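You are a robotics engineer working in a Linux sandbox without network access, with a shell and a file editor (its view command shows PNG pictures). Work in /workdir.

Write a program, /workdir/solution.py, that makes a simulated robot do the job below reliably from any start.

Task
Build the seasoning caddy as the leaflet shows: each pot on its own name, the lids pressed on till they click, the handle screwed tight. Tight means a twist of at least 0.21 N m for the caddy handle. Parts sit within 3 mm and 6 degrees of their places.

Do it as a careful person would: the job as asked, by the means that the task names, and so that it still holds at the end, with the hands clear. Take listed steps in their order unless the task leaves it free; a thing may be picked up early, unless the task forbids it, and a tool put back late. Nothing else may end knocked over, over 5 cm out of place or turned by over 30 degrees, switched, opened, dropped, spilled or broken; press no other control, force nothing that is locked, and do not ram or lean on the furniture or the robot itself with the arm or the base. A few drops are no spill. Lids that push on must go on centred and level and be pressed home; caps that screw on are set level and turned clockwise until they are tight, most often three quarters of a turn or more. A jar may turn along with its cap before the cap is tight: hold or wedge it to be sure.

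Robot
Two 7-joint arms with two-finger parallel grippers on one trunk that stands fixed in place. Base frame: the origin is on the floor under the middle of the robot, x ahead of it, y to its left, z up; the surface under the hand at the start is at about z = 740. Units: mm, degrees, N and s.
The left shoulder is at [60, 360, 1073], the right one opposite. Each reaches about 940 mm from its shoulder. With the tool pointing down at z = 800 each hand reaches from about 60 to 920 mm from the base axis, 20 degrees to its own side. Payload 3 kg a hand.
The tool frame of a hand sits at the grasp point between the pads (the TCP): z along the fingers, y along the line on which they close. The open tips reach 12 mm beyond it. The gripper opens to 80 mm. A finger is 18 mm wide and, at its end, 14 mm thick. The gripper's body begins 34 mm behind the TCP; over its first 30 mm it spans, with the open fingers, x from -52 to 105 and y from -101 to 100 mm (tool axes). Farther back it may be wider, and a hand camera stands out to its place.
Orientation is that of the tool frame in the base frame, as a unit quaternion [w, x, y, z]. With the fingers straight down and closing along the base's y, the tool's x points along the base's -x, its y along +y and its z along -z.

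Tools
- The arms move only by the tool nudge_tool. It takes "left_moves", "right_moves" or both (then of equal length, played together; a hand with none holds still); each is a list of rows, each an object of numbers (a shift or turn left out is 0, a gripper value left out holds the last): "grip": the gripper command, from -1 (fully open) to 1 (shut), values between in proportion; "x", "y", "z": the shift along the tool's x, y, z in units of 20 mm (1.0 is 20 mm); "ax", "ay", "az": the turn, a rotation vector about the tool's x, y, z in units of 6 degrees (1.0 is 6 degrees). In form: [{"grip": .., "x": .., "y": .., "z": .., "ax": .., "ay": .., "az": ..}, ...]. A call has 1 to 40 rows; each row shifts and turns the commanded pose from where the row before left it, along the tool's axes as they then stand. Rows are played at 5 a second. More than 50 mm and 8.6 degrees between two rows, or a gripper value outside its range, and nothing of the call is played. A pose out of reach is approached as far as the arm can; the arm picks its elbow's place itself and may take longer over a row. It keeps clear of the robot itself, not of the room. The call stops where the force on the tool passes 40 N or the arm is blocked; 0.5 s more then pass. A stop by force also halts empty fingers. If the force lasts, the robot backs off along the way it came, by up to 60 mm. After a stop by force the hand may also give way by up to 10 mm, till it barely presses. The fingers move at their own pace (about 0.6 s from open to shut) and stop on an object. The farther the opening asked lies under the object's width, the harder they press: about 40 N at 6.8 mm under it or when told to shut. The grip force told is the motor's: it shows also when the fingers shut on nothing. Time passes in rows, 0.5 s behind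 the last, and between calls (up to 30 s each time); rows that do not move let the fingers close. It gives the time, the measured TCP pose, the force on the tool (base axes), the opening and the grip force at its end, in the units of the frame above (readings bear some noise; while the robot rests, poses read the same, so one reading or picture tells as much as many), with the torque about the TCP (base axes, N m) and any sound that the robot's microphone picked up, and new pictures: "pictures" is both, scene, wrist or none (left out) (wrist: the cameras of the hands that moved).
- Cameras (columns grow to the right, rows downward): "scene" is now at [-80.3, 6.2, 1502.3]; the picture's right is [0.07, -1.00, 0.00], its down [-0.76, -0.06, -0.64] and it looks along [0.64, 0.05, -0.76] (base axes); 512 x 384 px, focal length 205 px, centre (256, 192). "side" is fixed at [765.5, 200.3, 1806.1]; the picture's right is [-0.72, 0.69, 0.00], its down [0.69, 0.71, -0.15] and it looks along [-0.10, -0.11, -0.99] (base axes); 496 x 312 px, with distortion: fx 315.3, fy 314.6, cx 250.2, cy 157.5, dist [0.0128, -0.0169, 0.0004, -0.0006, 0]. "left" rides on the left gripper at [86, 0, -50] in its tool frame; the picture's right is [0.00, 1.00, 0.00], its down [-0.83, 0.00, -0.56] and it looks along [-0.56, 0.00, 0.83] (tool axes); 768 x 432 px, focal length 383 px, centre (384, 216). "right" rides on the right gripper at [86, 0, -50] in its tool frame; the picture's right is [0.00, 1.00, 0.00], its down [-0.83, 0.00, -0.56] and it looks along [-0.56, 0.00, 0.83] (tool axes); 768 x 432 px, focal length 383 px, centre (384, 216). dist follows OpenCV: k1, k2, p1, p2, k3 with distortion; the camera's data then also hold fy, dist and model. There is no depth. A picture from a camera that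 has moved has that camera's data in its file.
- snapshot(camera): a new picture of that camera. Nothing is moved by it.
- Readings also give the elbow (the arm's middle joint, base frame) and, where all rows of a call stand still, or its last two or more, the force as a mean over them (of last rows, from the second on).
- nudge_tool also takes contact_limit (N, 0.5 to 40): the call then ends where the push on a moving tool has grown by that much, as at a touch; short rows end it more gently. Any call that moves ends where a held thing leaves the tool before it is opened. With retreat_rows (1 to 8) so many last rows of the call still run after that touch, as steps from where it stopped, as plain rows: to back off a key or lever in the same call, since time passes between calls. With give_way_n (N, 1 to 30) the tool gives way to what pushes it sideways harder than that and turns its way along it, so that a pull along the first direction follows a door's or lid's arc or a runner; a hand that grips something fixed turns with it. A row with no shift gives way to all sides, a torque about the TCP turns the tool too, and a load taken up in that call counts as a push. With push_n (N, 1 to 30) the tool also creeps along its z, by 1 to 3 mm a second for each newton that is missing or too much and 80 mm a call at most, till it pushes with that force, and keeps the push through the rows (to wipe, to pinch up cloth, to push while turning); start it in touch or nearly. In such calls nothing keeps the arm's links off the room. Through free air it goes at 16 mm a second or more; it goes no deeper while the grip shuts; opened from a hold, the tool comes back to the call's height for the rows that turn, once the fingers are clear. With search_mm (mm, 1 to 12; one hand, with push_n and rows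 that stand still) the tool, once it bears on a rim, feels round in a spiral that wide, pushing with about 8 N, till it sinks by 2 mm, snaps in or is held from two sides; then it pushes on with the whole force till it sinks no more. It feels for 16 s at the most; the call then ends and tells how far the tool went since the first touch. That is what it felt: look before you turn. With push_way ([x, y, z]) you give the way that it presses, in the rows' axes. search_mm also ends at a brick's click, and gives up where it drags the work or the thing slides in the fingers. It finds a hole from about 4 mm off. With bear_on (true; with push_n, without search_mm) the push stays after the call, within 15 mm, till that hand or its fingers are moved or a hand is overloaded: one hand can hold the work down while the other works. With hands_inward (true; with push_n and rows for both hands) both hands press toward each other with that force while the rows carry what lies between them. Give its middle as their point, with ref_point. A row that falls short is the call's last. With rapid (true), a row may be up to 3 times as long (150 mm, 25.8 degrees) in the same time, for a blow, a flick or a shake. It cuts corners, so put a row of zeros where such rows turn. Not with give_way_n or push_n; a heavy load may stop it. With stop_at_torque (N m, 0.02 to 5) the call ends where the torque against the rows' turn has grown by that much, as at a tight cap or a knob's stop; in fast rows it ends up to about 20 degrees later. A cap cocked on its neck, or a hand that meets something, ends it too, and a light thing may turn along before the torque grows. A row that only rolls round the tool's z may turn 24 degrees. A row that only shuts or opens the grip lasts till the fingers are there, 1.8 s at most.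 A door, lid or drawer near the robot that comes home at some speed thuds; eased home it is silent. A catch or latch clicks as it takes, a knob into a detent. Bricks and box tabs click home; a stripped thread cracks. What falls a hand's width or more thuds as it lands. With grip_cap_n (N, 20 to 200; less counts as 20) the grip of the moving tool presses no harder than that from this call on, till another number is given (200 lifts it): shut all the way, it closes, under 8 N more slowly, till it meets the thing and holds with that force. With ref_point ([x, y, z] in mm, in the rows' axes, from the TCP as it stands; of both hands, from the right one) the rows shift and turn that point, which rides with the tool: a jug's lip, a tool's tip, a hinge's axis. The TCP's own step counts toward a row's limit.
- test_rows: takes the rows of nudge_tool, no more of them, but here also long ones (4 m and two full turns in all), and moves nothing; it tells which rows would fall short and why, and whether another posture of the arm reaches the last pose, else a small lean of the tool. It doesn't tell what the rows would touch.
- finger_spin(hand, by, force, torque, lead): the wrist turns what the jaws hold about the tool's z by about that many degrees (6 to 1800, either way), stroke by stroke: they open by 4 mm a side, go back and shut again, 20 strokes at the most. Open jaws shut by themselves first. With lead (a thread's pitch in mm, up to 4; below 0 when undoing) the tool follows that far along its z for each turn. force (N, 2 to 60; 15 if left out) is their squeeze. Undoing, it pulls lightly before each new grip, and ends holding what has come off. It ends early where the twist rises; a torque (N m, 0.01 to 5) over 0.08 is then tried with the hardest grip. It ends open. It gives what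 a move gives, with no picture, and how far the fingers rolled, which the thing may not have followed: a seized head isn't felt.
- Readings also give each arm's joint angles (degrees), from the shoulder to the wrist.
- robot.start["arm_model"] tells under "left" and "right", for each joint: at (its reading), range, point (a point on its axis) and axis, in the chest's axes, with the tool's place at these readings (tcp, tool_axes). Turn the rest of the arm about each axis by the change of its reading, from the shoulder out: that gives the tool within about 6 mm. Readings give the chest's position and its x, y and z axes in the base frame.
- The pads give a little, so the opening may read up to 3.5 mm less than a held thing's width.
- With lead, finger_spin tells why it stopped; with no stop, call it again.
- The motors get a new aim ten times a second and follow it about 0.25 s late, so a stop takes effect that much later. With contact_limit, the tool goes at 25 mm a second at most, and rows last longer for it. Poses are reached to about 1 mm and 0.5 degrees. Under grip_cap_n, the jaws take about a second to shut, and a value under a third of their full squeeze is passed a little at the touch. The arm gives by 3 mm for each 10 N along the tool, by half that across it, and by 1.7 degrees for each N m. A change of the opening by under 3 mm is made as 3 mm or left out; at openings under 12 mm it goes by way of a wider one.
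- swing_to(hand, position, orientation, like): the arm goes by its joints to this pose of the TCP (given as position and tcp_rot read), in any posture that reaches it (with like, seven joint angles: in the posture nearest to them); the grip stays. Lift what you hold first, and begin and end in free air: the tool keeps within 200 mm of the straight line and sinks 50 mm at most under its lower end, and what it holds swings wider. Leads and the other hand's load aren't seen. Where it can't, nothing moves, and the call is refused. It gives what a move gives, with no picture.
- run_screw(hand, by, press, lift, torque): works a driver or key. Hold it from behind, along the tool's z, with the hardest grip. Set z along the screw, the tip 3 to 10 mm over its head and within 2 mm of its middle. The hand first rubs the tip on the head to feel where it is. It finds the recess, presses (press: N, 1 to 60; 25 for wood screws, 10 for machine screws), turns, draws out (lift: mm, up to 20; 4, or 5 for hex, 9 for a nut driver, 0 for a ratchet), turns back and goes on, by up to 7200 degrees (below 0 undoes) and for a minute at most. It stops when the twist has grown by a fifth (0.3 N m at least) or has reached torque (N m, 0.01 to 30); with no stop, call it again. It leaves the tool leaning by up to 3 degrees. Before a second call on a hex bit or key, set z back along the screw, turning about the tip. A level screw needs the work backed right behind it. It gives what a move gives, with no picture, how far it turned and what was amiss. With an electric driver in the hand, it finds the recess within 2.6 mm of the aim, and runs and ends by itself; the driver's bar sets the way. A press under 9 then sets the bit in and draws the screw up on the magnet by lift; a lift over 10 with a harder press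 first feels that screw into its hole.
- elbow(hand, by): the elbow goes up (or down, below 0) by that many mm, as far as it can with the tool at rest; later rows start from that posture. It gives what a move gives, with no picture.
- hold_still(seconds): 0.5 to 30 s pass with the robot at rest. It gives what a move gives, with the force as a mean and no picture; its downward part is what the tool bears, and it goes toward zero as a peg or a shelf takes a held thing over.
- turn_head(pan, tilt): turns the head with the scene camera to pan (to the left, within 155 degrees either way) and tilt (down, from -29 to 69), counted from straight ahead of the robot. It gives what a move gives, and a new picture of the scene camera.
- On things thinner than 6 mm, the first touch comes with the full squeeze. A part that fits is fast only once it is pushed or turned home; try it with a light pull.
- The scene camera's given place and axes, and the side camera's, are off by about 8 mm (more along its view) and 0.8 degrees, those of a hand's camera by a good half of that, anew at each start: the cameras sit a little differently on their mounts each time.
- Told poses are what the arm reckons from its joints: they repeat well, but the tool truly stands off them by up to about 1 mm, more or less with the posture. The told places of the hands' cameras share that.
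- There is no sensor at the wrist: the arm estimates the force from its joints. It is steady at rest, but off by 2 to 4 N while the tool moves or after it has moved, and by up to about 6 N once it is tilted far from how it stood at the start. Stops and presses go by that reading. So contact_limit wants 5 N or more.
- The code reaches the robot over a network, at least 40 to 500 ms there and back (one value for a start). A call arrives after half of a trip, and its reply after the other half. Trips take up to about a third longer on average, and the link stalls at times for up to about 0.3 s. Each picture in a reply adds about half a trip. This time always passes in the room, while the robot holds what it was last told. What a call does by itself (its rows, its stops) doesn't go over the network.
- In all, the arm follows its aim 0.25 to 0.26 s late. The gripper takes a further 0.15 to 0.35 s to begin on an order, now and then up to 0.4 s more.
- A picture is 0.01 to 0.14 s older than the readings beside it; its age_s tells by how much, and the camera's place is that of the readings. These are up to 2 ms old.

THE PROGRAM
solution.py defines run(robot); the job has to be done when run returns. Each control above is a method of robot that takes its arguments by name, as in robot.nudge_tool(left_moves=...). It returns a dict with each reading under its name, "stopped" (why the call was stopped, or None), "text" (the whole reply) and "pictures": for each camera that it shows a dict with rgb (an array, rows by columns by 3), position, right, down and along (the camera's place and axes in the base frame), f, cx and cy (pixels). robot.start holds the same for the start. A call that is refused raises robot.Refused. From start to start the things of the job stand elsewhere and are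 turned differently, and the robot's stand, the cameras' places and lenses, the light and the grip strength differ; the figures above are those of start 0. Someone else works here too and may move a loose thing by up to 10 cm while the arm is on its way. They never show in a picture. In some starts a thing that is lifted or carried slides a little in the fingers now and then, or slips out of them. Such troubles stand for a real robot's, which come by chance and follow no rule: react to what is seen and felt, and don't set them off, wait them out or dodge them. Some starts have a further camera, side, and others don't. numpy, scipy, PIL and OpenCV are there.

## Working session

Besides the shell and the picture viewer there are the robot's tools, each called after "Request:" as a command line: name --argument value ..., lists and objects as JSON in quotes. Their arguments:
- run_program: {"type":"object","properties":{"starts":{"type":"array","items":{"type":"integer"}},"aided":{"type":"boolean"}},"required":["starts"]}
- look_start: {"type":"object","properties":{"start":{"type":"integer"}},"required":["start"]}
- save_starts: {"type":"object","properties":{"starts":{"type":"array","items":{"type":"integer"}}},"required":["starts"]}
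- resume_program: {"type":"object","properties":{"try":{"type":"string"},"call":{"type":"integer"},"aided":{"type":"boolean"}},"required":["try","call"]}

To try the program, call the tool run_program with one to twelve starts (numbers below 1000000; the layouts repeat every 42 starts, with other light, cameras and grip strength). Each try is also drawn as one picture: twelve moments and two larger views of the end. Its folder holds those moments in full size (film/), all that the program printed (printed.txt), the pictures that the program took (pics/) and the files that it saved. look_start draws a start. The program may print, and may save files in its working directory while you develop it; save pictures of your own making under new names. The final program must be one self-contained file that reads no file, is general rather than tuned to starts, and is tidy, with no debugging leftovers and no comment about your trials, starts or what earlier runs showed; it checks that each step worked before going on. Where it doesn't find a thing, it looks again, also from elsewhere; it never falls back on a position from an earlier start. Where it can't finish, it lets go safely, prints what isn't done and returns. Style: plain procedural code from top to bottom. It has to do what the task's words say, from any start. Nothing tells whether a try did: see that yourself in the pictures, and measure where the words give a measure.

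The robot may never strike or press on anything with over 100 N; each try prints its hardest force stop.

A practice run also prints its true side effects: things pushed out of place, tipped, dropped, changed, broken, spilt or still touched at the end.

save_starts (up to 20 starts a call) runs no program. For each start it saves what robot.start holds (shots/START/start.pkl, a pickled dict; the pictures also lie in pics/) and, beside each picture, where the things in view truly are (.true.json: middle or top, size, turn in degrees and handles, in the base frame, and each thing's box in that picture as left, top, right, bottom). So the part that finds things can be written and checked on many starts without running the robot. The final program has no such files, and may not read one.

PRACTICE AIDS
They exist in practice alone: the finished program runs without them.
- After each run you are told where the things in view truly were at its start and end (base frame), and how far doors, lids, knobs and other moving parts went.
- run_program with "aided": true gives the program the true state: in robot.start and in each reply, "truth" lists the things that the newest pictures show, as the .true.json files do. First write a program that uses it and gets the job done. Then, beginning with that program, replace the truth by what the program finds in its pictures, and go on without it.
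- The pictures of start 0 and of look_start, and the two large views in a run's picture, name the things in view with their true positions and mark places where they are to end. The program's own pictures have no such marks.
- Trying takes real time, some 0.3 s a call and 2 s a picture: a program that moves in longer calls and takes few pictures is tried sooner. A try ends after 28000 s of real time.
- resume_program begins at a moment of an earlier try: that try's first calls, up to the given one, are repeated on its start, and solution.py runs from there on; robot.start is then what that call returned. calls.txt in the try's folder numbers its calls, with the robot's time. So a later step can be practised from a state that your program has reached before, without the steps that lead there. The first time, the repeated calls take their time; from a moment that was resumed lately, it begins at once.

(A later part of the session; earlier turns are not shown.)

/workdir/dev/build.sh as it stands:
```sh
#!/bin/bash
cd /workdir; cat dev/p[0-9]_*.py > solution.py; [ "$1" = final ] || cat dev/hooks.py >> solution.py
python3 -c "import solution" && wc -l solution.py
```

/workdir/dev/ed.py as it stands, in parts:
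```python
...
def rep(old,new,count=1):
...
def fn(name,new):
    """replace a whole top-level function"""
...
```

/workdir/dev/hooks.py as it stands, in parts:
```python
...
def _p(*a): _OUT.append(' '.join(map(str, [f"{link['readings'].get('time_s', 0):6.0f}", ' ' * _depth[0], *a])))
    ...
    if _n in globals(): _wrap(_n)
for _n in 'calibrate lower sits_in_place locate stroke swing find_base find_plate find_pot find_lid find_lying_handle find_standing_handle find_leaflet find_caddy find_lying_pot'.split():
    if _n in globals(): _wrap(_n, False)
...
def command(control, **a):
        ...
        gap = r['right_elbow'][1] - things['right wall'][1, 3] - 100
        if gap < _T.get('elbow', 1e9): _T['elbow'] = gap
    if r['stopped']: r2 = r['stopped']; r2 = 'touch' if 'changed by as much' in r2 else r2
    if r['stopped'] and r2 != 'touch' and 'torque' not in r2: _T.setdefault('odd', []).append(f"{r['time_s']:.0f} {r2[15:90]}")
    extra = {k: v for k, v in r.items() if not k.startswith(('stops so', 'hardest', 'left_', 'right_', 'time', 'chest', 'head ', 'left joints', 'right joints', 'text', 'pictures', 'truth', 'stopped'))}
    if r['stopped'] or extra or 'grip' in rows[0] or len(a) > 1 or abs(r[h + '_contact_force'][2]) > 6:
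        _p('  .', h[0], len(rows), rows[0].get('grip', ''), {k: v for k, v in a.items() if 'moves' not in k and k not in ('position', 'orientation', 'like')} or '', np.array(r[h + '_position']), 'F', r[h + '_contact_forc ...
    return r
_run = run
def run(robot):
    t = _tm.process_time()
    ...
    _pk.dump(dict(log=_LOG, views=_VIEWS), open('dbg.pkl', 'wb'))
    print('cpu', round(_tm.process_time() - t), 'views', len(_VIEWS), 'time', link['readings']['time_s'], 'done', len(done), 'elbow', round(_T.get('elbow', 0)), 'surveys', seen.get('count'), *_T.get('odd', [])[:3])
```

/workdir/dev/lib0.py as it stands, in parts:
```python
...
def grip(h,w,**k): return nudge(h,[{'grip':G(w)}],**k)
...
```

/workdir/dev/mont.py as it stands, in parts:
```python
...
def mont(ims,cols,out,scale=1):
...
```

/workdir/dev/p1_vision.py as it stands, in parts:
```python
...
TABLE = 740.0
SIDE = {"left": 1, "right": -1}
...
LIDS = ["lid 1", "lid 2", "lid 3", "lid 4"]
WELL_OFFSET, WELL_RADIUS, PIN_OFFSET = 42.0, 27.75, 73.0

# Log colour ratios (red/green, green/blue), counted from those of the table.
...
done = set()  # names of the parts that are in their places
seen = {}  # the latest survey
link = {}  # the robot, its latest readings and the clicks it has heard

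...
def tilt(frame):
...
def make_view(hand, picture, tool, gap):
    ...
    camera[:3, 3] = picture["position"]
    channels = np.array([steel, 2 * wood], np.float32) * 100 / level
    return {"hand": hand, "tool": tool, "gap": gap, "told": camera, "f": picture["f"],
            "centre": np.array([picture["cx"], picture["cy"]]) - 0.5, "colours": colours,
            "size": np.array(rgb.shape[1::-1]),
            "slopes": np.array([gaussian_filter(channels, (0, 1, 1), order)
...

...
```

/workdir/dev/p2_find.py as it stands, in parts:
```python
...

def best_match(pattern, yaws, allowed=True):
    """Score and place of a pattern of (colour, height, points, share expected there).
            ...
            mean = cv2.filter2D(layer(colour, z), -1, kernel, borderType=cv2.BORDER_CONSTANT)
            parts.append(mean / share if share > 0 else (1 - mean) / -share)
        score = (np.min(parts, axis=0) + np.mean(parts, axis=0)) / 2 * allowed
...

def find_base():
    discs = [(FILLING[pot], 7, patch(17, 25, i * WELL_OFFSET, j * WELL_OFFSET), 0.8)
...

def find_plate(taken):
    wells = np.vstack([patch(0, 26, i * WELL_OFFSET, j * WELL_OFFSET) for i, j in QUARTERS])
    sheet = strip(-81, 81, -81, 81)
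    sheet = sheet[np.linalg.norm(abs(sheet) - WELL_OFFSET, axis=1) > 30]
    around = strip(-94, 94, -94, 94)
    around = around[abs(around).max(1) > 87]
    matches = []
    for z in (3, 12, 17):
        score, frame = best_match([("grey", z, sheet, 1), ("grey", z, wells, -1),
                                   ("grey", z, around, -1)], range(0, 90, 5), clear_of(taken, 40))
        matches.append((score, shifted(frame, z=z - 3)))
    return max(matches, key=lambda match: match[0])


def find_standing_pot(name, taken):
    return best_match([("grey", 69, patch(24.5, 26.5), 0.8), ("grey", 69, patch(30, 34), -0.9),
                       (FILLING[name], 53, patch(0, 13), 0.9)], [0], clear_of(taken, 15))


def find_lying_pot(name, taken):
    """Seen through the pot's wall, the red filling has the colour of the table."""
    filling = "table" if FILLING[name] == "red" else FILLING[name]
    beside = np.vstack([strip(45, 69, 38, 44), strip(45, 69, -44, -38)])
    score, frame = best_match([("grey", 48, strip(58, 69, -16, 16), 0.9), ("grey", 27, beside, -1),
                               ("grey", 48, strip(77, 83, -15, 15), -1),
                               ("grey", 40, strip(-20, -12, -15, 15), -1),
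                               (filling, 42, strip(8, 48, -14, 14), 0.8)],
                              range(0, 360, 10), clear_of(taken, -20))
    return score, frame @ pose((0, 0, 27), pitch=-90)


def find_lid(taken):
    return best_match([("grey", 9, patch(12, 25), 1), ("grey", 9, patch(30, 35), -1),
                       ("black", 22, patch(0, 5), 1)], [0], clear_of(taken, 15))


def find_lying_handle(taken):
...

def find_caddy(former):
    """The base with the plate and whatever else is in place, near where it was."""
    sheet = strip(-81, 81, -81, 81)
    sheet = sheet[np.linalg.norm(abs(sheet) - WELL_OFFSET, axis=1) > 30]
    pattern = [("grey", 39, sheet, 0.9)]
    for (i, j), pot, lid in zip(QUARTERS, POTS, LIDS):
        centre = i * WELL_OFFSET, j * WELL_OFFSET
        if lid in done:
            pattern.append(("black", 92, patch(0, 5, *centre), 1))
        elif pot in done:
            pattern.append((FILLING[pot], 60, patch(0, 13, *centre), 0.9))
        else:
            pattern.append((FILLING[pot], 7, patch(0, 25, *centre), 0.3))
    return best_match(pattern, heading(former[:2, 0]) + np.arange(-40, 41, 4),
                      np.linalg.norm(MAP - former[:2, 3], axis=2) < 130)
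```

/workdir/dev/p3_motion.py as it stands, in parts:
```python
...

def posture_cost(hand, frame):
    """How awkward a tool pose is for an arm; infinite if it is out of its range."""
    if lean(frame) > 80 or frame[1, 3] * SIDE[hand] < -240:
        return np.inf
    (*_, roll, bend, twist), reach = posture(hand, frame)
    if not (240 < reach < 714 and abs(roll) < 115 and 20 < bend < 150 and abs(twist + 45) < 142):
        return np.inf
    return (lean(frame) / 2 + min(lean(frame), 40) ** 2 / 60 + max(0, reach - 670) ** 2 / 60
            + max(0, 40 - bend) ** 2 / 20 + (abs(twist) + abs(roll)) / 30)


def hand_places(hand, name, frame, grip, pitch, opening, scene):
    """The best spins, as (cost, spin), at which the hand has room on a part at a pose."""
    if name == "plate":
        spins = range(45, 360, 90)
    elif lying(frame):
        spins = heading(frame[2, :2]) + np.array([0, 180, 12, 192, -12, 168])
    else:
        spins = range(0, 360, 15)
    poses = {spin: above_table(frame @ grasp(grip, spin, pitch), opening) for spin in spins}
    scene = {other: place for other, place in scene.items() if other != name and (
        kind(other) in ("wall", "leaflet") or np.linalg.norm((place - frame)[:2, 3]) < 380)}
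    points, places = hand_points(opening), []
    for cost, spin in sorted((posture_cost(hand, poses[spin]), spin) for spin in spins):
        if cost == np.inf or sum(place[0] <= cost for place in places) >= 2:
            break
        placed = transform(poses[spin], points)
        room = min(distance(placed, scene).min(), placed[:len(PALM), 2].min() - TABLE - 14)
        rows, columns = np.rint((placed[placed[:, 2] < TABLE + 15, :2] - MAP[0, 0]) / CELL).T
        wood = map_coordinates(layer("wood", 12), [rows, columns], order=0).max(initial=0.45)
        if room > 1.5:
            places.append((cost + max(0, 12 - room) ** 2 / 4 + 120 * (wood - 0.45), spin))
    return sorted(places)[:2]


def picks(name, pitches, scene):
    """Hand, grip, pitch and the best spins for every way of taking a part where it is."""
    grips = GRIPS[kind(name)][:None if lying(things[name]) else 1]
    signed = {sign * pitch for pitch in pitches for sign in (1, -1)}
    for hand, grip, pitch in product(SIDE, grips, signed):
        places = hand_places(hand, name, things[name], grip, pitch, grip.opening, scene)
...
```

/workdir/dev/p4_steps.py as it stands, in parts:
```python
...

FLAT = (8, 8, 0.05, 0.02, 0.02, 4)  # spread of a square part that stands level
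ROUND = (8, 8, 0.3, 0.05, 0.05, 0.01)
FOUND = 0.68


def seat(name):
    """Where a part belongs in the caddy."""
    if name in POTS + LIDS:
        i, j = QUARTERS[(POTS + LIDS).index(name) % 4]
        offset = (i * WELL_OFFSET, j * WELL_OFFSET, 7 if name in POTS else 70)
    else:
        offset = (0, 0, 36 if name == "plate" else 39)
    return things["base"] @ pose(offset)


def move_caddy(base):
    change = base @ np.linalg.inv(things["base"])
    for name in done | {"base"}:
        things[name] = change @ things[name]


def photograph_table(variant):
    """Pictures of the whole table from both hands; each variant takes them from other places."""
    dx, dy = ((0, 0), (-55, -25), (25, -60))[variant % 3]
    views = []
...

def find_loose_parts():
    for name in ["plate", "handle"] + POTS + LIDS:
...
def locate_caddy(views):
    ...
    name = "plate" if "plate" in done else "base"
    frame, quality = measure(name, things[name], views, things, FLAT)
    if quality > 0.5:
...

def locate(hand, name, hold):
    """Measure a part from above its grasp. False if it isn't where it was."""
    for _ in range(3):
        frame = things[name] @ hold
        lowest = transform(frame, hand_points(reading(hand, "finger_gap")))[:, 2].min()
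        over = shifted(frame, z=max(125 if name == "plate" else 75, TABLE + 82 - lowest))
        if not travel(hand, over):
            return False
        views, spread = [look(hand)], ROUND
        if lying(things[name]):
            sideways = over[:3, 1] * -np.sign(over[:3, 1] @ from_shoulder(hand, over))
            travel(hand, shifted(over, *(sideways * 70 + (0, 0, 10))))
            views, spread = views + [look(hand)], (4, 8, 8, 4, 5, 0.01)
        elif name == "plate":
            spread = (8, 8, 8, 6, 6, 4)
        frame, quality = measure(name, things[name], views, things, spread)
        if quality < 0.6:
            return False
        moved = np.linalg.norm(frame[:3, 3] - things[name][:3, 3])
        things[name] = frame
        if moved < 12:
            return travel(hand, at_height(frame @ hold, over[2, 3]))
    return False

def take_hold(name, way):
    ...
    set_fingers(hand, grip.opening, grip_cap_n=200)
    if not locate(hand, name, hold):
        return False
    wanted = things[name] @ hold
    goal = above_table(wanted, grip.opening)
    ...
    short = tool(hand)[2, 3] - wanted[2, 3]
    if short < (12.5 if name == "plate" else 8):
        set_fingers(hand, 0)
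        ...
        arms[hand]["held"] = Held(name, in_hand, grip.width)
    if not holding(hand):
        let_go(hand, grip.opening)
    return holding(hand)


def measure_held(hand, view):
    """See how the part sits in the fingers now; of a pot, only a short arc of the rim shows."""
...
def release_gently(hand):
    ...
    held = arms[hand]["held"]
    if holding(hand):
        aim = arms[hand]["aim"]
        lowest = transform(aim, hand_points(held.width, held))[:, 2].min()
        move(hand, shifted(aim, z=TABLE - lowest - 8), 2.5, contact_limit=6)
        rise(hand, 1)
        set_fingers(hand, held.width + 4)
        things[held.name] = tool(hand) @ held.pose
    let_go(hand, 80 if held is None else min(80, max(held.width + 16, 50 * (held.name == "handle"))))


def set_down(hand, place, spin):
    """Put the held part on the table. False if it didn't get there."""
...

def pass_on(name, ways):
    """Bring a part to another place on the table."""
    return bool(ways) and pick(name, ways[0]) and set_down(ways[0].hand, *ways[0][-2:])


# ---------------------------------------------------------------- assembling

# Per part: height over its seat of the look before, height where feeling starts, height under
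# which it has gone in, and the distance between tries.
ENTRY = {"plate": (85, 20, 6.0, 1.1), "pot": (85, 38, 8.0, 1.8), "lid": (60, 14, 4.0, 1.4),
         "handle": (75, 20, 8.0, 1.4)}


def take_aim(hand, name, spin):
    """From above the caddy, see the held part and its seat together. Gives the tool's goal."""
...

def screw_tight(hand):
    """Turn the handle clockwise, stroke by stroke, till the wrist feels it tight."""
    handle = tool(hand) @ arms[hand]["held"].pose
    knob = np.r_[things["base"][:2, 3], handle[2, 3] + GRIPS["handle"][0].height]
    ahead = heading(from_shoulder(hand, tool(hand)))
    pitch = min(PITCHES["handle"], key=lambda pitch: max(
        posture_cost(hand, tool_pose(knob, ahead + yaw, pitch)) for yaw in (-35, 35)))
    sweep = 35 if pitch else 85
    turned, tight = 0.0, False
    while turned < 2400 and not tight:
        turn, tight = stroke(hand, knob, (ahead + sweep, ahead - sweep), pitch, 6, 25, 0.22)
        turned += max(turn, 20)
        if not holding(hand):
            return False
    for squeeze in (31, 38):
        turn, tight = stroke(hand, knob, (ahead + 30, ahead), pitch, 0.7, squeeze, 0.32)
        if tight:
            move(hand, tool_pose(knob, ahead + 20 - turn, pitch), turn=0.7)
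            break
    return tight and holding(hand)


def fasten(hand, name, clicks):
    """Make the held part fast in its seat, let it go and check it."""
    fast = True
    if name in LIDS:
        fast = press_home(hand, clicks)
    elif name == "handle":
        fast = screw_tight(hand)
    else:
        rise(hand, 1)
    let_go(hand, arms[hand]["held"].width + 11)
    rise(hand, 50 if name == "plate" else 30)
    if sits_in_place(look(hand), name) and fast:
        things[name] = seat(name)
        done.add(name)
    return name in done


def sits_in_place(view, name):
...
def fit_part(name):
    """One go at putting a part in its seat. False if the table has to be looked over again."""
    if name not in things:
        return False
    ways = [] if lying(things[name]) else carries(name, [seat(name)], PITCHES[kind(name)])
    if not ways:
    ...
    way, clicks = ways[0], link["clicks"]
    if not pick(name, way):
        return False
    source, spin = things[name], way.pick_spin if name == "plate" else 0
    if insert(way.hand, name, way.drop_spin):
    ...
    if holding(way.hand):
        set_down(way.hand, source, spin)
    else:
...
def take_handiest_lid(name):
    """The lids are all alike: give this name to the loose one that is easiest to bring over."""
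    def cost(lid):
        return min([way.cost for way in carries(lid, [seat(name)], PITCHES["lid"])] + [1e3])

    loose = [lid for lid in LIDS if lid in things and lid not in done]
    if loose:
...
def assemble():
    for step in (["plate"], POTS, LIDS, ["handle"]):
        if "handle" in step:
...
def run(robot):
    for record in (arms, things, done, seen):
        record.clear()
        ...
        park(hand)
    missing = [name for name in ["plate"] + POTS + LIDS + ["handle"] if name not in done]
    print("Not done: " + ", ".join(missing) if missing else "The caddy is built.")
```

View /workdir/dev/m.png

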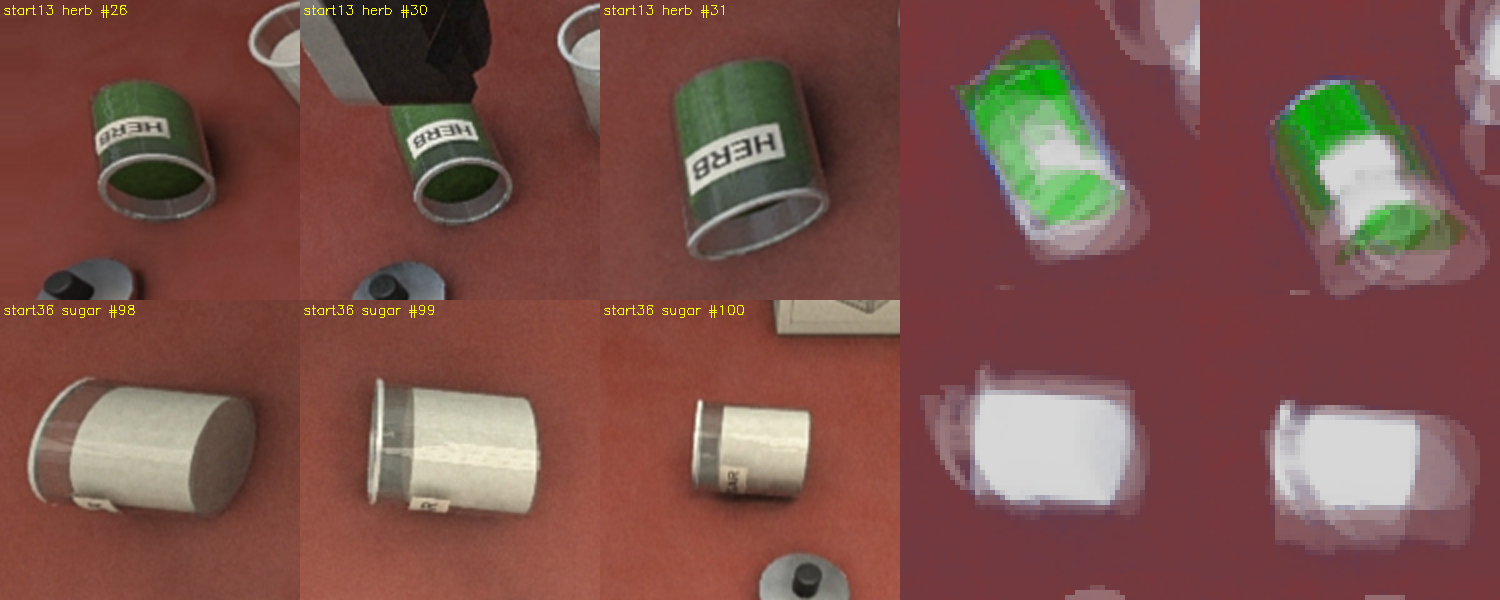

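```bash
cd /workdir/dev; cat > /tmp/e.py <<'E'
import sys; sys.path.insert(0,'/workdir/dev')
from ed import *
rep('''    channels = np.array([steel, 2 * wood], np.float32) * 100 / level
''','''    channels = np.array([steel, 2 * wood], np.float32) * 100 / level
    lines = cv2.morphologyEx(cv2.blur(channels[0], (2, 2)), cv2.MORPH_TOPHAT, np.ones((7, 7)))
    colours["line"] = np.tanh(lines / 20)
''')
E
python3 /tmp/e.py; sed -i 's/cv2.blur(channels\[0\], (2, 2))/channels[0]/' p1_vision.py; cat > /tmp/a.py <<'E'
exec(open('/workdir/dev/vt.py').read())
LY=(0.5, 8, 8, 6, 0.05, 0.01); ims=[]
def arc(x,share):
    return [("line",z,np.array([[x,s*u] for u in us for s in (1,-1)]),share) for z,us in ((52,(1,4,7,10)),(47,(13,15,17,19)),(39,(21,23,24)))]
def pattern(name):
    filling = "table" if FILLING[name] == "red" else FILLING[name]
    return arc(0,0.6)+arc(-68,0.1)[:1]+[(filling,42,strip(-62,-42,-14,14),0.8),("line",52,strip(6,10,-10,10),-1)]
def parts(pat,T):
    return np.array([map_coordinates(layer(c,z),((P@T[:2,:2].T+T[:2,3]-MAP[0,0])/CELL).T,order=1).mean() for c,z,P,s in pat])
for r,nms in (('022_start5',('chilli','herb')),('022_start13',('herb',)),('021_start2',('peanut',)),('021_start36',('sugar',)),('023_start20',('chilli',))):
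  for back in (8,16):
    reset(); D=load(r); n=len(D['views']); use(D,range(n-back,n-back+8)); things.update(D['views'][-1]['things'])
    for nm in nms:
        name=nm+' pot'; tr=[t for i in range(n-16,n) for t in D['views'][i]['truth'] or [] if nm in t['name']][-1]; c=np.array(tr['centre'])
        taken={k:v for k,v in things.items() if k in ('base','leaflet','left wall','right wall') or k in D['views'][-1]['done']}
        al=clear_of(taken,0); near=np.linalg.norm(MAP-c[:2],axis=2)<45; pat=pattern(name)
        s,T=best_match(pat,range(0,360,6),al&near); s2,T2=best_match(pat,range(0,360,6),al&~near)
        s3,T3=best_match(pat,[heading(T[:2,0])+180+d for d in range(-30,31,6)],al&near)
        F,q=measure(name,T@pose((-69,0,27),pitch=-90),seen['views'],taken,LY); F2,q2=measure(name,T2@pose((-69,0,27),pitch=-90),seen['views'],taken,LY)
        print(r[4:],nm,'%.2f'%s,parts(pat,T),f'q{q:.2f}',transform(F,np.array([0,0,35]))[:2]-c[:2],f'| flip {s3:.2f}',parts(pat,T3),'| else %.2f q%.2f'%(s2,q2),T2[:2,3])
        if back==8:
            a,b=np.rint((c[:2]-MAP[0,0])/CELL).astype(int); ims.append(cv2.resize((layer('line',52)[a-30:a+30,b-30:b+30][::-1,::-1,None]*[255,255,255]).astype(np.uint8),(240,240),interpolation=cv2.INTER_NEAREST))
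mont(ims,6,'/workdir/dev/m.png')
E
python3 /tmp/a.py
```

```text
start5 chilli 1.17 [0.84 0.72 0.48 0.28 0.91 0.04] q0.85 [ 0.22 -0.51] | flip 1.15 [0.25 0.16 0.18 0.86 0.76 0.05] | else 1.00 q0.10 [672.5 567.5]
start5 herb 1.08 [0.81 0.7  0.6  0.15 0.73 0.03] q0.77 [-0.17 -0.97] | flip 1.06 [0.21 0.2  0.17 0.65 0.48 0.05] | else 0.99 q0.31 [ 977.5 -185. ]
start5 chilli 1.18 [0.82 0.69 0.58 0.27 0.93 0.04] q0.87 [-0.19 -0.17] | flip 1.09 [0.26 0.17 0.19 0.78 0.75 0.05] | else 1.03 q0.16 [585.  432.5]
start5 herb 1.10 [0.82 0.74 0.56 0.14 0.77 0.05] q0.74 [-0.36 -0.64] | flip 1.04 [0.23 0.21 0.14 0.66 0.42 0.07] | else 0.91 q0.04 [770.  577.5]
start13 herb 0.90 [0.07 0.06 0.1  0.8  0.09 0.08] q0.25 [-2.95 -0.77] | flip 0.74 [0.48 0.52 0.41 0.07 0.59 0.17] | else 1.05 q0.00 [747.5 335. ]
start13 herb 0.85 [0.07 0.08 0.11 0.7  0.07 0.09] q0.21 [-3.28  0.03] | flip 0.80 [0.76 0.62 0.48 0.07 0.56 0.1 ] | else 1.02 q0.02 [747.5 335. ]
start2 peanut 1.05 [0.29 0.2  0.17 0.71 0.4  0.07] q0.63 [0.63 0.62] | flip 1.00 [0.79 0.69 0.47 0.25 0.53 0.05] | else 0.96 q0.31 [1017.5 -160. ]
start2 peanut 1.06 [0.29 0.21 0.2  0.75 0.41 0.09] q0.65 [1.4  0.04] | flip 0.99 [0.81 0.65 0.36 0.25 0.55 0.05] | else 0.84 q0.00 [722.5 385. ]
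start36 sugar 0.95 [0.14 0.05 0.06 0.69 0.95 0.1 ] q0.51 [-2.15  2.67] | flip 0.94 [0.56 0.56 0.51 0.15 0.98 0.2 ] | else 1.02 q0.23 [832.5 145. ]
start36 sugar 0.90 [0.09 0.07 0.06 0.62 0.95 0.09] q0.31 [3.5  2.38] | flip 0.87 [0.48 0.56 0.49 0.11 0.98 0.07] | else 1.00 q0.21 [840.  35.]
start20 chilli 1.25 [0.83 0.67 0.68 0.33 0.9  0.04] q0.82 [-2.56 -0.14] | flip 1.24 [0.33 0.31 0.29 0.85 0.6  0.11] | else 1.04 q0.34 [1022.5 -130. ]
start20 chilli 1.19 [0.28 0.25 0.28 0.78 0.6  0.08] q0.65 [-2.39  0.66] | flip 1.18 [0.76 0.68 0.62 0.27 0.9  0.04] | else 1.00 q0.32 [1005.  -122.5]
```

View /workdir/dev/m.png

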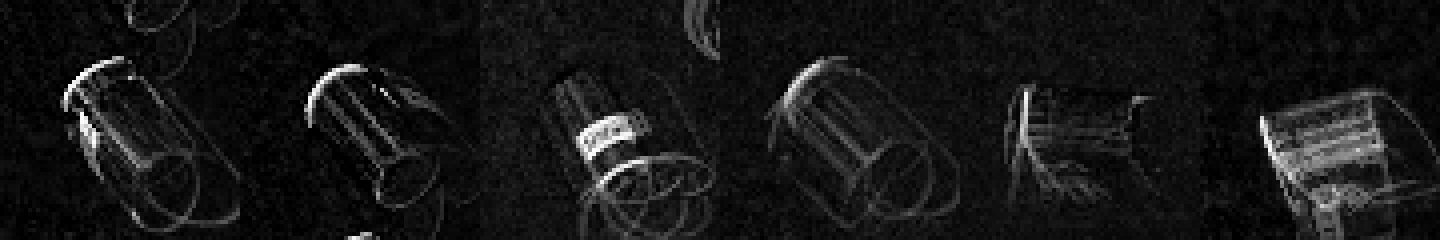

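```bash
cd /workdir/dev; cat > /tmp/e.py <<'E'
import sys; sys.path.insert(0,'/workdir/dev')
from ed import *
rep('''            parts.append(mean / share if share > 0 else (1 - mean) / -share)''','''            parts.append(np.minimum(mean / share if share > 0 else (1 - mean) / -share, 1.15))''')
fn('find_lying_pot','''
def find_lying_pot(name, taken):
    """By the bright arc of its rim; the red filling is too like the table to show its far end."""
    def arc(x, offsets):
        return np.array([[x, side * y] for y in offsets for side in (1, -1)])

    far_end = (FILLING[name], 42, strip(-62, -42, -14, 14), 0.6)
    if FILLING[name] == "red":
        far_end = ("line", 52, arc(-68, (1, 4, 7, 10)), 0.25)
    score, frame = best_match([("line", 52, arc(0, (1, 4, 7, 10)), 0.65),
                               ("line", 47, arc(0, (13, 15, 17, 19)), 0.6),
                               ("line", 39, arc(0, (21, 23, 24)), 0.45), far_end,
                               ("line", 52, strip(6, 10, -10, 10), -0.95)],
                              range(0, 360, 6), clear_of(taken, -10))
    return score, frame @ pose((-69, 0, 27), pitch=-90)
''')
E
python3 /tmp/e.py; cat > /tmp/a.py <<'E'
exec(open('/workdir/dev/vt.py').read())
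LY=(0.5, 8, 8, 6, 0.05, 0.01); ims=[]
for r,nms in (('022_start5',('herb','chilli')),('022_start13',('herb',)),('021_start2',('peanut',)),('021_start36',('sugar',)),('023_start20',('chilli',))):
  for back in (8,16):
    reset(); D=load(r); n=len(D['views']); use(D,range(n-back,n-back+8)); things.update(D['views'][-1]['things'])
    taken={k:v for k,v in things.items() if k in ('base','leaflet','left wall','right wall') or k in D['views'][-1]['done']}
    for nm in nms:
        name=nm+' pot'; tr=[t for i in range(n-16,n) for t in D['views'][i]['truth'] or [] if nm in t['name']][-1]; c=np.array(tr['centre'])
        s,T=find_lying_pot(name,taken); F,q=measure(name,T,seen['views'],taken,LY)
        tk=dict(taken); tk['pot x']=pose((*c[:2],740)); tk['plate x']=pose((*c[:2],741))
        s2,T2=find_lying_pot(name,tk); F2,q2=measure(name,T2,seen['views'],taken,LY)
        print(r[4:],nm,f'{s:.2f} q{q:.2f}',transform(F,np.array([0,0,35]))[:2]-c[:2],round(heading(F[:2,2])),'| else %.2f q%.2f'%(s2,q2),T2[:2,3])
E
python3 /tmp/a.py
```

```text
start5 herb 1.07 q0.76 [-0.29 -0.85] 41 | else 1.07 q0.76 [693.72 463.83]
start5 chilli 1.06 q0.85 [ 0.22 -0.51] 39 | else 1.06 q0.85 [584.18 464.44]
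start5 herb 1.06 q0.74 [-0.36 -0.64] 41 | else 1.06 q0.74 [698.83 461.22]
start5 chilli 1.07 q0.86 [-0.19 -0.17] 39 | else 1.07 q0.86 [584.18 464.44]
start13 herb 0.98 q0.81 [-1.42  1.1 ] -152 | else 0.98 q0.81 [719.76 324.5 ]
start13 herb 1.01 q0.88 [-1.56  0.84] -152 | else 1.01 q0.88 [725.53 313.06]
start2 peanut 0.99 q0.83 [-0.09  0.19] 46 | else 0.99 q0.83 [633.83 281.22]
start2 peanut 0.95 q0.81 [-0.05  0.28] 46 | else 0.95 q0.81 [631.33 283.72]
start36 sugar 0.98 q0.82 [ 0.2  -0.46] 85 | else 0.98 q0.82 [702.79 218.88]
start36 sugar 1.04 q0.79 [ 0.61 -0.17] 85 | else 1.04 q0.79 [705.29 218.88]
start20 chilli 1.07 q0.82 [-2.56 -0.14] 107 | else 1.07 q0.82 [833.82 429.38]
start20 chilli 1.06 q0.86 [-1.74  0.31] 105 | else 1.06 q0.86 [831.32 429.38]
```

```bash
cd /workdir/dev; cat > /tmp/e.py <<'E'
import sys; sys.path.insert(0,'/workdir/dev')
from ed import *
# ---- finding
rep('''def best_match(pattern''','''def around(frame, radius):
    return np.linalg.norm(MAP - frame[:2, 3], axis=2) < radius


def best_match(pattern''')
rep('''def find_base():''','''def sheet():
    points = strip(-81, 81, -81, 81)
    return points[np.linalg.norm(abs(points) - WELL_OFFSET, axis=1) > 30]


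def mark(name, x=0.0, y=0.0, z=0.0):
    """The piece of a pattern by which an upright part shows from above."""
    colour, height, points = {"plate": ("grey", 3, sheet()), "lid": ("black", 22, patch(0, 5)),
                              "pot": (FILLING.get(name), 53, patch(0, 13)),
                              "handle": ("wood", 104, patch(0, 12))}[kind(name)]
    return colour, round(z) + height, points + (x, y), 0.9


def find_base():''')
fn('find_plate','''
def find_plate(taken):
    wells = np.vstack([patch(0, 26, i * WELL_OFFSET, j * WELL_OFFSET) for i, j in QUARTERS])
    border = strip(-94, 94, -94, 94)
    border = border[abs(border).max(1) > 87]
    matches = []
    for z in (3, 12, 17):
        score, frame = best_match([("grey", z, sheet(), 1), ("grey", z, wells, -1),
                                   ("grey", z, border, -1)], range(0, 90, 5), clear_of(taken, 40))
        matches.append((score, shifted(frame, z=z - 3)))
    return max(matches, key=lambda match: match[0])
''')
fn('find_standing_pot','''
def find_standing_pot(name, taken):
    return best_match([("grey", 69, patch(24.5, 26.5), 0.8), ("grey", 69, patch(30, 34), -0.9),
                       mark(name)], [0], clear_of(taken, 15))
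''')
fn('find_lid','''
def find_lid(taken):
    return best_match([("grey", 9, patch(12, 25), 1), ("grey", 9, patch(30, 35), -1),
                       mark("lid")], [0], clear_of(taken, 15))
''')
fn('find_caddy','''
def find_caddy(former):
    """The base with the plate and whatever else is in place, near where it was."""
    pattern = [mark("plate", z=36)]
    for pot, lid in zip(POTS, LIDS):
        top = lid if lid in done else pot
        discs = (FILLING[pot], 7, patch(0, 25, *SEATS[pot][:2]), 0.3)
        pattern.append(mark(top, *SEATS[top]) if top in done else discs)
    return best_match(pattern, heading(former[:2, 0]) + np.arange(-40, 41, 4), around(former, 130))


def find_in_seat(name, place):
    """A part in, or loosely on, a seat of the caddy."""
    z = place[2, 3] - TABLE
    score, frame = best_match([mark(name, z=z)], [heading(place[:2, 0])],
                              around(place, 35 if name in LIDS else 3))
    return score, shifted(frame, z=z)
''')
rep('''WELL_OFFSET, WELL_RADIUS, PIN_OFFSET = 42.0, 27.75, 73.0
''','''STEPS = [["plate"], POTS, LIDS, ["handle"]]
PARTS = sum(STEPS, [])
WELL_OFFSET, WELL_RADIUS, PIN_OFFSET = 42.0, 27.75, 73.0

# Where the parts belong, in the frame of the base.
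SEATS = {"plate": (0, 0, 36), "handle": (0, 0, 39),
         **{name: (i * WELL_OFFSET, j * WELL_OFFSET, z) for names, z in ((POTS, 7), (LIDS, 70))
            for name, (i, j) in zip(names, QUARTERS)}}
''')
fn('seat','''
def seat(name):
    return things["base"] @ pose(SEATS[name])


def at_seat(name, frame):
    """Is this pose that of the part's seat, as nearly as the pictures can tell?"""
    miss = step_between(seat(name), frame)
    slack = 2 if name == "plate" else 6
    return np.linalg.norm(miss[:2]) < 5 and abs(miss[2]) < slack and tilt(frame) < slack


def leeway(name, frame):
    """How far the shifts and turns of a part that has been found may be off."""
    if lying(frame):
        return (0.5, 8, 8, 6, 0.05, 0.01) if name in POTS else (4, 8, 8, 4, 5, 0.01)
    return (8, 8, 8, 6, 6, 4) if name == "plate" else (8, 8, 0.3, 0.05, 0.05, 0.01)
''')
rep('''FLAT = (8, 8, 0.05, 0.02, 0.02, 4)  # spread of a square part that stands level
ROUND = (8, 8, 0.3, 0.05, 0.05, 0.01)
FOUND = 0.68
''','''FOUND = 0.68  # the least score of a pattern that counts
''')
rep('things, FLAT)','things, (8, 8, 0.05, 0.02, 0.02, 4))')
fn('find_loose_parts','''
def guesses(name):
    """Scores and poses at which the survey may show a part, the likeliest first."""
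    if name == "plate":
        yield find_plate(things)
    elif name == "handle":
        yield max(find_lying_handle(others("plate")), find_standing_handle(things),
                  key=lambda match: match[0])
    else:
        yield find_lid(things) if name in LIDS else find_standing_pot(name, things)
    step = next(step for step in STEPS if not done.issuperset(step))
    if name in step:
        yield from (find_in_seat(name, seat(part)) for part in step if part not in done)
    if name in POTS:
        yield find_lying_pot(name, things)


def find_parts():
    """Find the parts that are not yet done. An outline has to bear out each doubtful guess."""
    missing = [name for name in PARTS if name not in done]
    for name in missing:
        things.pop(name, None)
    for name in missing:
        for score, frame in guesses(name):
            if score < FOUND or distance(frame[:3, 3] + 3 * frame[:3, 2], others("base", *done)) < -2:
                continue
            on_caddy = frame[2, 3] > TABLE + 30
            spread = (8, 8, 6, 10, 10, 2) if on_caddy else leeway(name, frame)
            fitted, quality = measure(name, frame, seen["views"], things, spread)
            if quality > 0.55 or (score > 0.85 and name not in POTS and not on_caddy):
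                things[name] = fitted if quality > 0.55 else frame
                break
''')
rep('find_loose_parts()','find_parts()',0)
rep('((0, 0), (-55, -25), (25, -60))','((0, 0), (-55, -25), (-20, -60))')
fn('locate','''
def locate(hand, name, hold):
    """Measure a part from above its grasp. False if it isn't where it was."""
    for _ in range(3):
        frame = things[name] @ hold
        lowest = transform(frame, hand_points(reading(hand, "finger_gap")))[:, 2].min()
        over = shifted(frame, z=max(125 if name == "plate" else 75, TABLE + 82 - lowest))
        if not travel(hand, over):
            return False
        views = [look(hand)]
        if lying(things[name]):
            sideways = over[:3, 1] * -np.sign(over[:3, 1] @ from_shoulder(hand, over))
            travel(hand, shifted(over, *(sideways * 70 + (0, 0, 10))))
            views.append(look(hand))
        frame, quality = measure(name, things[name], views, things, leeway(name, things[name]))
        if quality < 0.55:
            return False
        moved = np.linalg.norm(frame[:3, 3] - things[name][:3, 3])
        things[name] = frame
        if moved < 12:
            return travel(hand, at_height(frame @ hold, over[2, 3]))
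    return False
''')
rep('''    if not locate(hand, name, hold):
        return False
''','''    tried.append(things[name] @ hold)
    if not locate(hand, name, hold):
        return False
''')
rep('''    if short < (12.5 if name == "plate" else 8):''','''    if short < 12.5 and (name == "plate" or tool(hand)[2, 3] - goal[2, 3] < 7):''')
rep('''    if not holding(hand):
        let_go(hand, grip.opening)
    return holding(hand)


def measure_held''','''    if holding(hand):
        tried.pop()
    else:
        let_go(hand, grip.opening)
    return holding(hand)


def measure_held''')
rep('tried.append','missed.append'); rep('tried.pop','missed.pop')
rep('''seen = {}  # the latest survey
''','''fast = set()  # names of the lids that have clicked, and of the handle once it is tight
missed = []  # tool poses at which a grasp has failed
seen = {}  # the latest survey
''')
rep('(arms, things, done, seen)','(arms, things, done, fast, missed, seen)')
fn('set_down','''
def set_down(hand, places):
    """Put the held part on the table, at the first (place, spin) that the arm gets to."""
    name, _, width = arms[hand]["held"]
    for place, spin in places:
        above = shifted(above_table(tool_for(hand, place, spin), width), z=18)
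        if holding(hand) and travel(hand, above) and holding(hand):
            move_exactly(hand, above)
            release_gently(hand)
            things[name] = place
            return True
    release_gently(hand)
    return False
''')
fn('pass_on','''
def pass_on(name, ways):
    """Bring a part to another place on the table."""
    if not ways or not pick(name, ways[0]):
        return False
    alike = [(way.target, way.drop_spin) for way in ways if way[1:5] == ways[0][1:5]]
    return set_down(ways[0].hand, alike[:6])
''')
rep('set_down(way.hand, source, spin)','set_down(way.hand, [(source, spin)])')
# ---- planning
fn('posture_cost','''
def posture_cost(hand, frame):
    """How awkward a tool pose is for an arm; infinite if it is out of its range."""
    if lean(frame) > 80 or frame[1, 3] * SIDE[hand] < -240:
        return np.inf
    (*_, roll, bend, twist), reach = posture(hand, frame)
    if lean(frame) < 4 and bend > 2:
        bend = max(bend, 25)  # a nearly straight wrist drives the elbow out only if the tool leans
    if not (240 < reach < 714 and abs(roll) < 115 and 20 < bend < 150 and abs(twist + 45) < 142):
        return np.inf
    return (lean(frame) / 2 + min(lean(frame), 40) ** 2 / 60 + max(0, reach - 670) ** 2 / 60
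            + max(0, 40 - bend) ** 2 / 20 + (abs(twist) + abs(roll)) / 30)
''')
fn('hand_places','''
def hand_places(hand, name, frame, grip, pitch, opening, scene):
    """The best spins, as (cost, spin), at which the hand has room on a part at a pose."""
    if name == "plate":
        spins = range(45, 360, 90)
    elif lying(frame):
        spins = heading(frame[2, :2]) + np.array([0, 180, 12, 192, -12, 168])
    else:
        spins = range(0, 360, 15)
    poses = {spin: above_table(frame @ grasp(grip, spin, pitch), opening) for spin in spins}
    scene = {other: place for other, place in scene.items() if other != name and (
        kind(other) in ("wall", "leaflet") or np.linalg.norm((place - frame)[:2, 3]) < 380)}
    points, places = hand_points(opening), []
    for cost, spin in sorted((posture_cost(hand, poses[spin]), spin) for spin in spins):
        if cost == np.inf or sum(place[0] <= cost for place in places) >= 2:
            break
        placed = transform(poses[spin], points)
        palm = placed[:len(PALM)]
        room = min(distance(placed, scene).min(), palm[:, 2].min() - TABLE - 14)
        if room < 1.5 or distance(palm, {name: frame}).min() < 1:
            continue
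        rows, columns = np.rint((placed[placed[:, 2] < TABLE + 15, :2] - MAP[0, 0]) / CELL).T
        wood = map_coordinates(layer("wood", 12), [rows, columns], order=0).max(initial=0.45)
        askew = abs(poses[spin][2, 1]) if lying(frame) else 0
        failures = sum(abs(step_between(miss, poses[spin])).max() < 10 for miss in missed)
        places.append((cost + max(0, 12 - room) ** 2 / 4 + 120 * (wood - 0.45) + 60 * askew
                       + 15 * failures, spin))
    return sorted(places)[:2]
''')
# ---- screwing
fn('stroke','''
def turn_knob(hand, knob, pitch, yaws, squeeze):
    """Go to the first yaw, squeeze if told to, and turn on. Gives the moment at each further yaw."""
    set_fingers(hand, 44)
    move(hand, tool_pose(knob, yaws[0], pitch), turn=8.4)
    move_exactly(hand, tool_pose(knob, yaws[0], pitch))
    if squeeze:
        set_fingers(hand, 0, grip_cap_n=squeeze)
    moments = []
    for yaw in yaws[1:]:
        move(hand, tool_pose(knob, yaw, pitch), turn=6)
        moments.append(reading(hand, "moment")[2])
    return moments


def feel_twist(hand, knob, pitch, ahead, squeeze):
    """The twist that the handle bears. Single moments are too noisy, so this is the mean over
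    small steps with the fingers shut, less that with the fingers open."""
    yaws = ahead + np.arange(30, -25, -3)
    idle, loaded = (np.mean(turn_knob(hand, knob, pitch, yaws, force)[5:]) for force in (0, squeeze))
    return loaded - idle


def feel_top(hand, knob, pitch, ahead):
    """The height of the knob's top, by touching it with shut fingers."""
    set_fingers(hand, 44)
    move(hand, tool_pose(knob + (0, 0, 40), ahead, pitch), 10)
    set_fingers(hand, 0)
    lower(hand, tool_pose(knob + (0, 0, 20), ahead, pitch), 16, 0)
    top = transform(tool(hand), np.array([[-8, 0, 12], [8, 0, 12]]))[:, 2].min()
    move(hand, tool_pose(knob + (0, 0, 40), ahead, pitch), 10)
    return top
''')
fn('screw_tight','''
def screw_tight(hand):
    """Run the handle down its four turns of thread and tighten it; it must then sit on the plate.

    The fingers' squeeze limits the twist: they slip at about 0.01 N m for each newton.
    """
    knob = transform(seat("handle"), np.array([0, 0, GRIPS["handle"][0].height + 2]))
    ahead = heading(from_shoulder(hand, tool(hand)))
    pitch = min(PITCHES["handle"], key=lambda pitch: max(
        posture_cost(hand, tool_pose(knob, ahead + yaw, pitch)) for yaw in (-35, 35)))
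    sweep = 35 if pitch else 85
    twist = 0.0
    for angle, squeeze in ((1460, 34), (170, 40), (340, 40), (340, 40), (340, 40)):
        for _ in range(0, angle, 2 * sweep):
            turn_knob(hand, knob, pitch, (ahead + sweep, ahead - sweep), 24)
            if not holding(hand):
                return False
        twist = feel_twist(hand, knob, pitch, ahead, squeeze)
        if twist > TIGHT + 0.03:
            break
    else:
        return False
    if feel_top(hand, knob, pitch, ahead) < seat("handle")[2, 3] + HANDLE_LENGTH + 2.2:
        return True
    for _ in range(0, 500, 2 * sweep):  # it has jammed on the way down: free it for another go
        turn_knob(hand, knob, pitch, (ahead - sweep, ahead + sweep), 200)
    return False
''')
rep('''         "handle": (75, 20, 8.0, 1.4)}
''','''         "handle": (75, 20, 8.0, 1.4)}
TIGHT = 0.21  # N m
HANDLE_LENGTH = 117
''')
fn('fasten','''
def fasten(hand, name, clicks):
    """Make the held part fast in its seat, let it go and look at it."""
    if name in LIDS + ["handle"]:
        if press_home(hand, clicks) if name in LIDS else screw_tight(hand):
            fast.add(name)
    else:
        rise(hand, 1)
    let_go(hand, arms[hand]["held"].width + 11)
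    rise(hand, 50 if name == "plate" else 30)
    view, things[name] = look(hand), seat(name)
    if name != "plate":
        locate_caddy([view])
    spread = (5, 5, 5, 3, 3, 2) if name == "plate" else (3, 3, 2, 0.3, 0.3, 0.01)
    things[name], quality = measure(name, seat(name), [view], things, spread, 4)
    return quality > 0.45 and tick_off(name)
''')
fn('sits_in_place','''
def tick_off(name):
    """Count a part as done if it was seen in its seat and, where it has to be, is fast."""
    if name in things and at_seat(name, things[name]) and name in ["plate", *POTS, *fast]:
        things[name] = seat(name)
        done.add(name)
    return name in done
''')
rep('''    if name not in things:
        return False
    ways = [] if''','''    if name not in things or tick_off(name):
        return name in done
    ways = [] if''')
rep('''    if not pick(name, way):
        return False
    source''','''    if name == "handle" and at_seat(name, things[name]):
        return take_hold(name, way) and fasten(way.hand, name, clicks)
    if not pick(name, way):
        return False
    source''')
rep('''        return min([way.cost for way in carries(lid, [seat(name)], PITCHES["lid"])] + [1e3])

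    loose = [lid for lid in LIDS if lid in things and lid not in done]''','''        if things[lid][2, 3] > TABLE + 30:
            return np.linalg.norm((things[lid] - seat(name))[:2, 3]) - 1e3
        return min([way.cost for way in carries(lid, [seat(name)], PITCHES["lid"])] + [1e3])

    loose = [lid for lid in LIDS if lid in things and lid not in done]''')
rep('''    """The lids are all alike: give this name to the loose one that is easiest to bring over."""''','''    """The lids are all alike: give this name to the loose one that is the easiest to bring
    over, or to one that lies on the caddy."""''')
rep('for step in (["plate"], POTS, LIDS, ["handle"]):','for step in STEPS:')
rep('''    missing = [name for name in ["plate"] + POTS + LIDS + ["handle"] if name not in done]
    print''','''    missing = [name for name in PARTS if name not in done]
    print''')
rep("'calibrate lower sits_in_place locate stroke swing find_base find_plate find_pot find_lid","'calibrate lower tick_off locate feel_twist feel_top swing find_base find_plate find_standing_pot find_in_seat find_lid")
rep('''        if gap < _T.get('elbow', 1e9): _T['elbow'] = gap
''','''        if gap < _T.get('elbow', 1e9): _T['elbow'] = gap
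        if gap < 150 and h == 'right': _p('ELBOW', round(gap), control, r['right_elbow'], r['right_position'], r['right_joint angles'])
''')
rep('''    if r['stopped'] or extra or 'grip' in rows[0]''','''    if 'heard' in r and 'thud' in str(r['heard']): _T.setdefault('odd', []).append(f"{r['time_s']:.0f} thud")
    if r['stopped'] or extra or 'grip' in rows[0]''')
rep('''f"{r['time_s']:.0f} {r2[15:90]}")''','''f"{r['time_s']:.0f} " + (f"slip {arms[h]['held'] and arms[h]['held'][0]} {np.round(r[h + '_position'])}" if 'left the tool' in r2 else r2[15:90]))''')
rep("*_T.get('odd', [])[:3])","*_T.get('odd', [])[:5], *_T.get('tw', []))")
rep('''_run = run
''','''def _note(n):
    f = globals()[n]
    def g(*a):
        r = f(*a); _T.setdefault('tw', []).append(f'{n[5:]} {r:.2f}'); return r
    globals()[n] = g
_note('feel_twist'); _note('feel_top')
_run = run
''')
E
python3 /tmp/e.py && ./build.sh; cat > /tmp/a.py <<'E'
exec(open('/workdir/dev/vt.py').read())
for r,i0 in (('023_start20',-8),('023_start23',-8),('023_start9',16),('023_start15',16),('023_start29',18),('021_start36',-8)):
    reset(); D=load(r); n=len(D['views']); i0%=n; use(D,range(i0,i0+8)); things.update(D['views'][i0+7]['things']); done.update(D['views'][i0+7]['done'])
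    t0=time.time(); find_parts(); print(r,round(time.time()-t0),{k:(v[:3,3].round().tolist(),round(tilt(v))) for k,v in things.items() if k in PARTS and k not in done})
    nm=next(p for p in PARTS if p not in done); t0=time.time()
    w=[] if lying(things[nm]) else carries(nm,[seat(nm)],PITCHES[kind(nm)]); w=w or ways_to_pass_on(nm)
    print('  ',nm,round(time.time()-t0),[(round(x.cost),x.hand,x.pitch,round(x.pick_spin),x.target[:3,3].round().tolist(),round(tilt(x.target)),x.drop_spin) for x in w[:2]])
E
python3 /tmp/a.py
```

```text
1438 solution.py
023_start20 8 {'chilli pot': ([831.0, 428.0, 767.0], 90), 'lid 1': ([478.0, 139.0, 740.0], 0), 'lid 2': ([688.0, 342.0, 740.0], 0), 'lid 3': ([784.0, -91.0, 739.0], 0), 'lid 4': ([800.0, 8.0, 740.0], 0), 'handle': ([671.0, -16.0, 752.0], 88)}
   chilli pot 6 [(93, 'left', -78, -180, [540.0, 280.0, 740.0], 0, 15), (93, 'left', -78, -180, [540.0, 280.0, 740.0], 0, 30)]
023_start23 4 {'handle': ([806.0, 44.0, 778.0], 2)}
   handle 0 [(20, 'left', 12, 60, [803.0, 42.0, 779.0], 0, 60), (20, 'left', 12, 45, [803.0, 42.0, 779.0], 0, 60)]
023_start9 10 {'plate': ([429.0, -151.0, 740.0], 0), 'herb pot': ([630.0, -8.0, 740.0], 0), 'peanut pot': ([549.0, 239.0, 740.0], 0), 'chilli pot': ([618.0, 401.0, 739.0], 0), 'sugar pot': ([788.0, 80.0, 740.0], 0), 'lid 1': ([768.0, 184.0, 740.0], 0), 'lid 2': ([655.0, 225.0, 740.0], 0), 'lid 3': ([623.0, -99.0, 740.0], 0), 'lid 4': ([886.0, -420.0, 740.0], 0), 'handle': ([784.0, -171.0, 754.0], 89)}
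   plate 0 [(32, 'right', 0, 315, [791.0, -71.0, 776.0], 0, 315), (32, 'right', 0, 45, [791.0, -71.0, 776.0], 0, 315)]
023_start15 9 {'plate': ([483.0, -283.0, 739.0], 0), 'herb pot': ([472.0, 95.0, 740.0], 0), 'peanut pot': ([582.0, 87.0, 740.0], 0), 'chilli pot': ([852.0, 302.0, 740.0], 0), 'sugar pot': ([672.0, 83.0, 740.0], 0), 'lid 1': ([610.0, 356.0, 739.0], 0), 'lid 2': ([660.0, 203.0, 740.0], 0), 'lid 3': ([839.0, -257.0, 740.0], 0), 'lid 4': ([929.0, -375.0, 740.0], 0), 'handle': ([756.0, -360.0, 759.0], 93)}
   plate 0 [(22, 'right', 0, 315, [784.0, -78.0, 776.0], 0, 315), (24, 'right', 0, 225, [784.0, -78.0, 776.0], 0, 315)]
023_start29 10 {'plate': ([587.0, -283.0, 753.0], 0), 'herb pot': ([660.0, -40.0, 740.0], 0), 'peanut pot': ([445.0, -139.0, 740.0], 0), 'chilli pot': ([766.0, -95.0, 740.0], 0), 'sugar pot': ([702.0, 237.0, 740.0], 0), 'lid 1': ([594.0, -127.0, 739.0], 0), 'lid 2': ([728.0, -199.0, 740.0], 0), 'lid 3': ([685.0, 97.0, 739.0], 0), 'lid 4': ([694.0, 351.0, 739.0], 0), 'handle': ([518.0, -249.0, 767.0], 96)}
   plate 0 [(18, 'right', -6, 45, [480.0, 33.0, 776.0], 0, 315), (19, 'right', -6, 315, [480.0, 33.0, 776.0], 0, 315)]
021_start36 9 {'sugar pot': ([706.0, 220.0, 768.0], 90), 'lid 1': ([615.0, 226.0, 740.0], 0), 'lid 2': ([778.0, -228.0, 740.0], 0), 'lid 3': ([757.0, -367.0, 740.0], 0), 'lid 4': ([749.0, -21.0, 740.0], 0), 'handle': ([572.0, -425.0, 750.0], 87)}
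   sugar pot 6 [(92, 'left', -78, -180, [500.0, 240.0, 740.0], 0, 30), (92, 'left', -78, -180, [500.0, 240.0, 740.0], 0, 45)]
```

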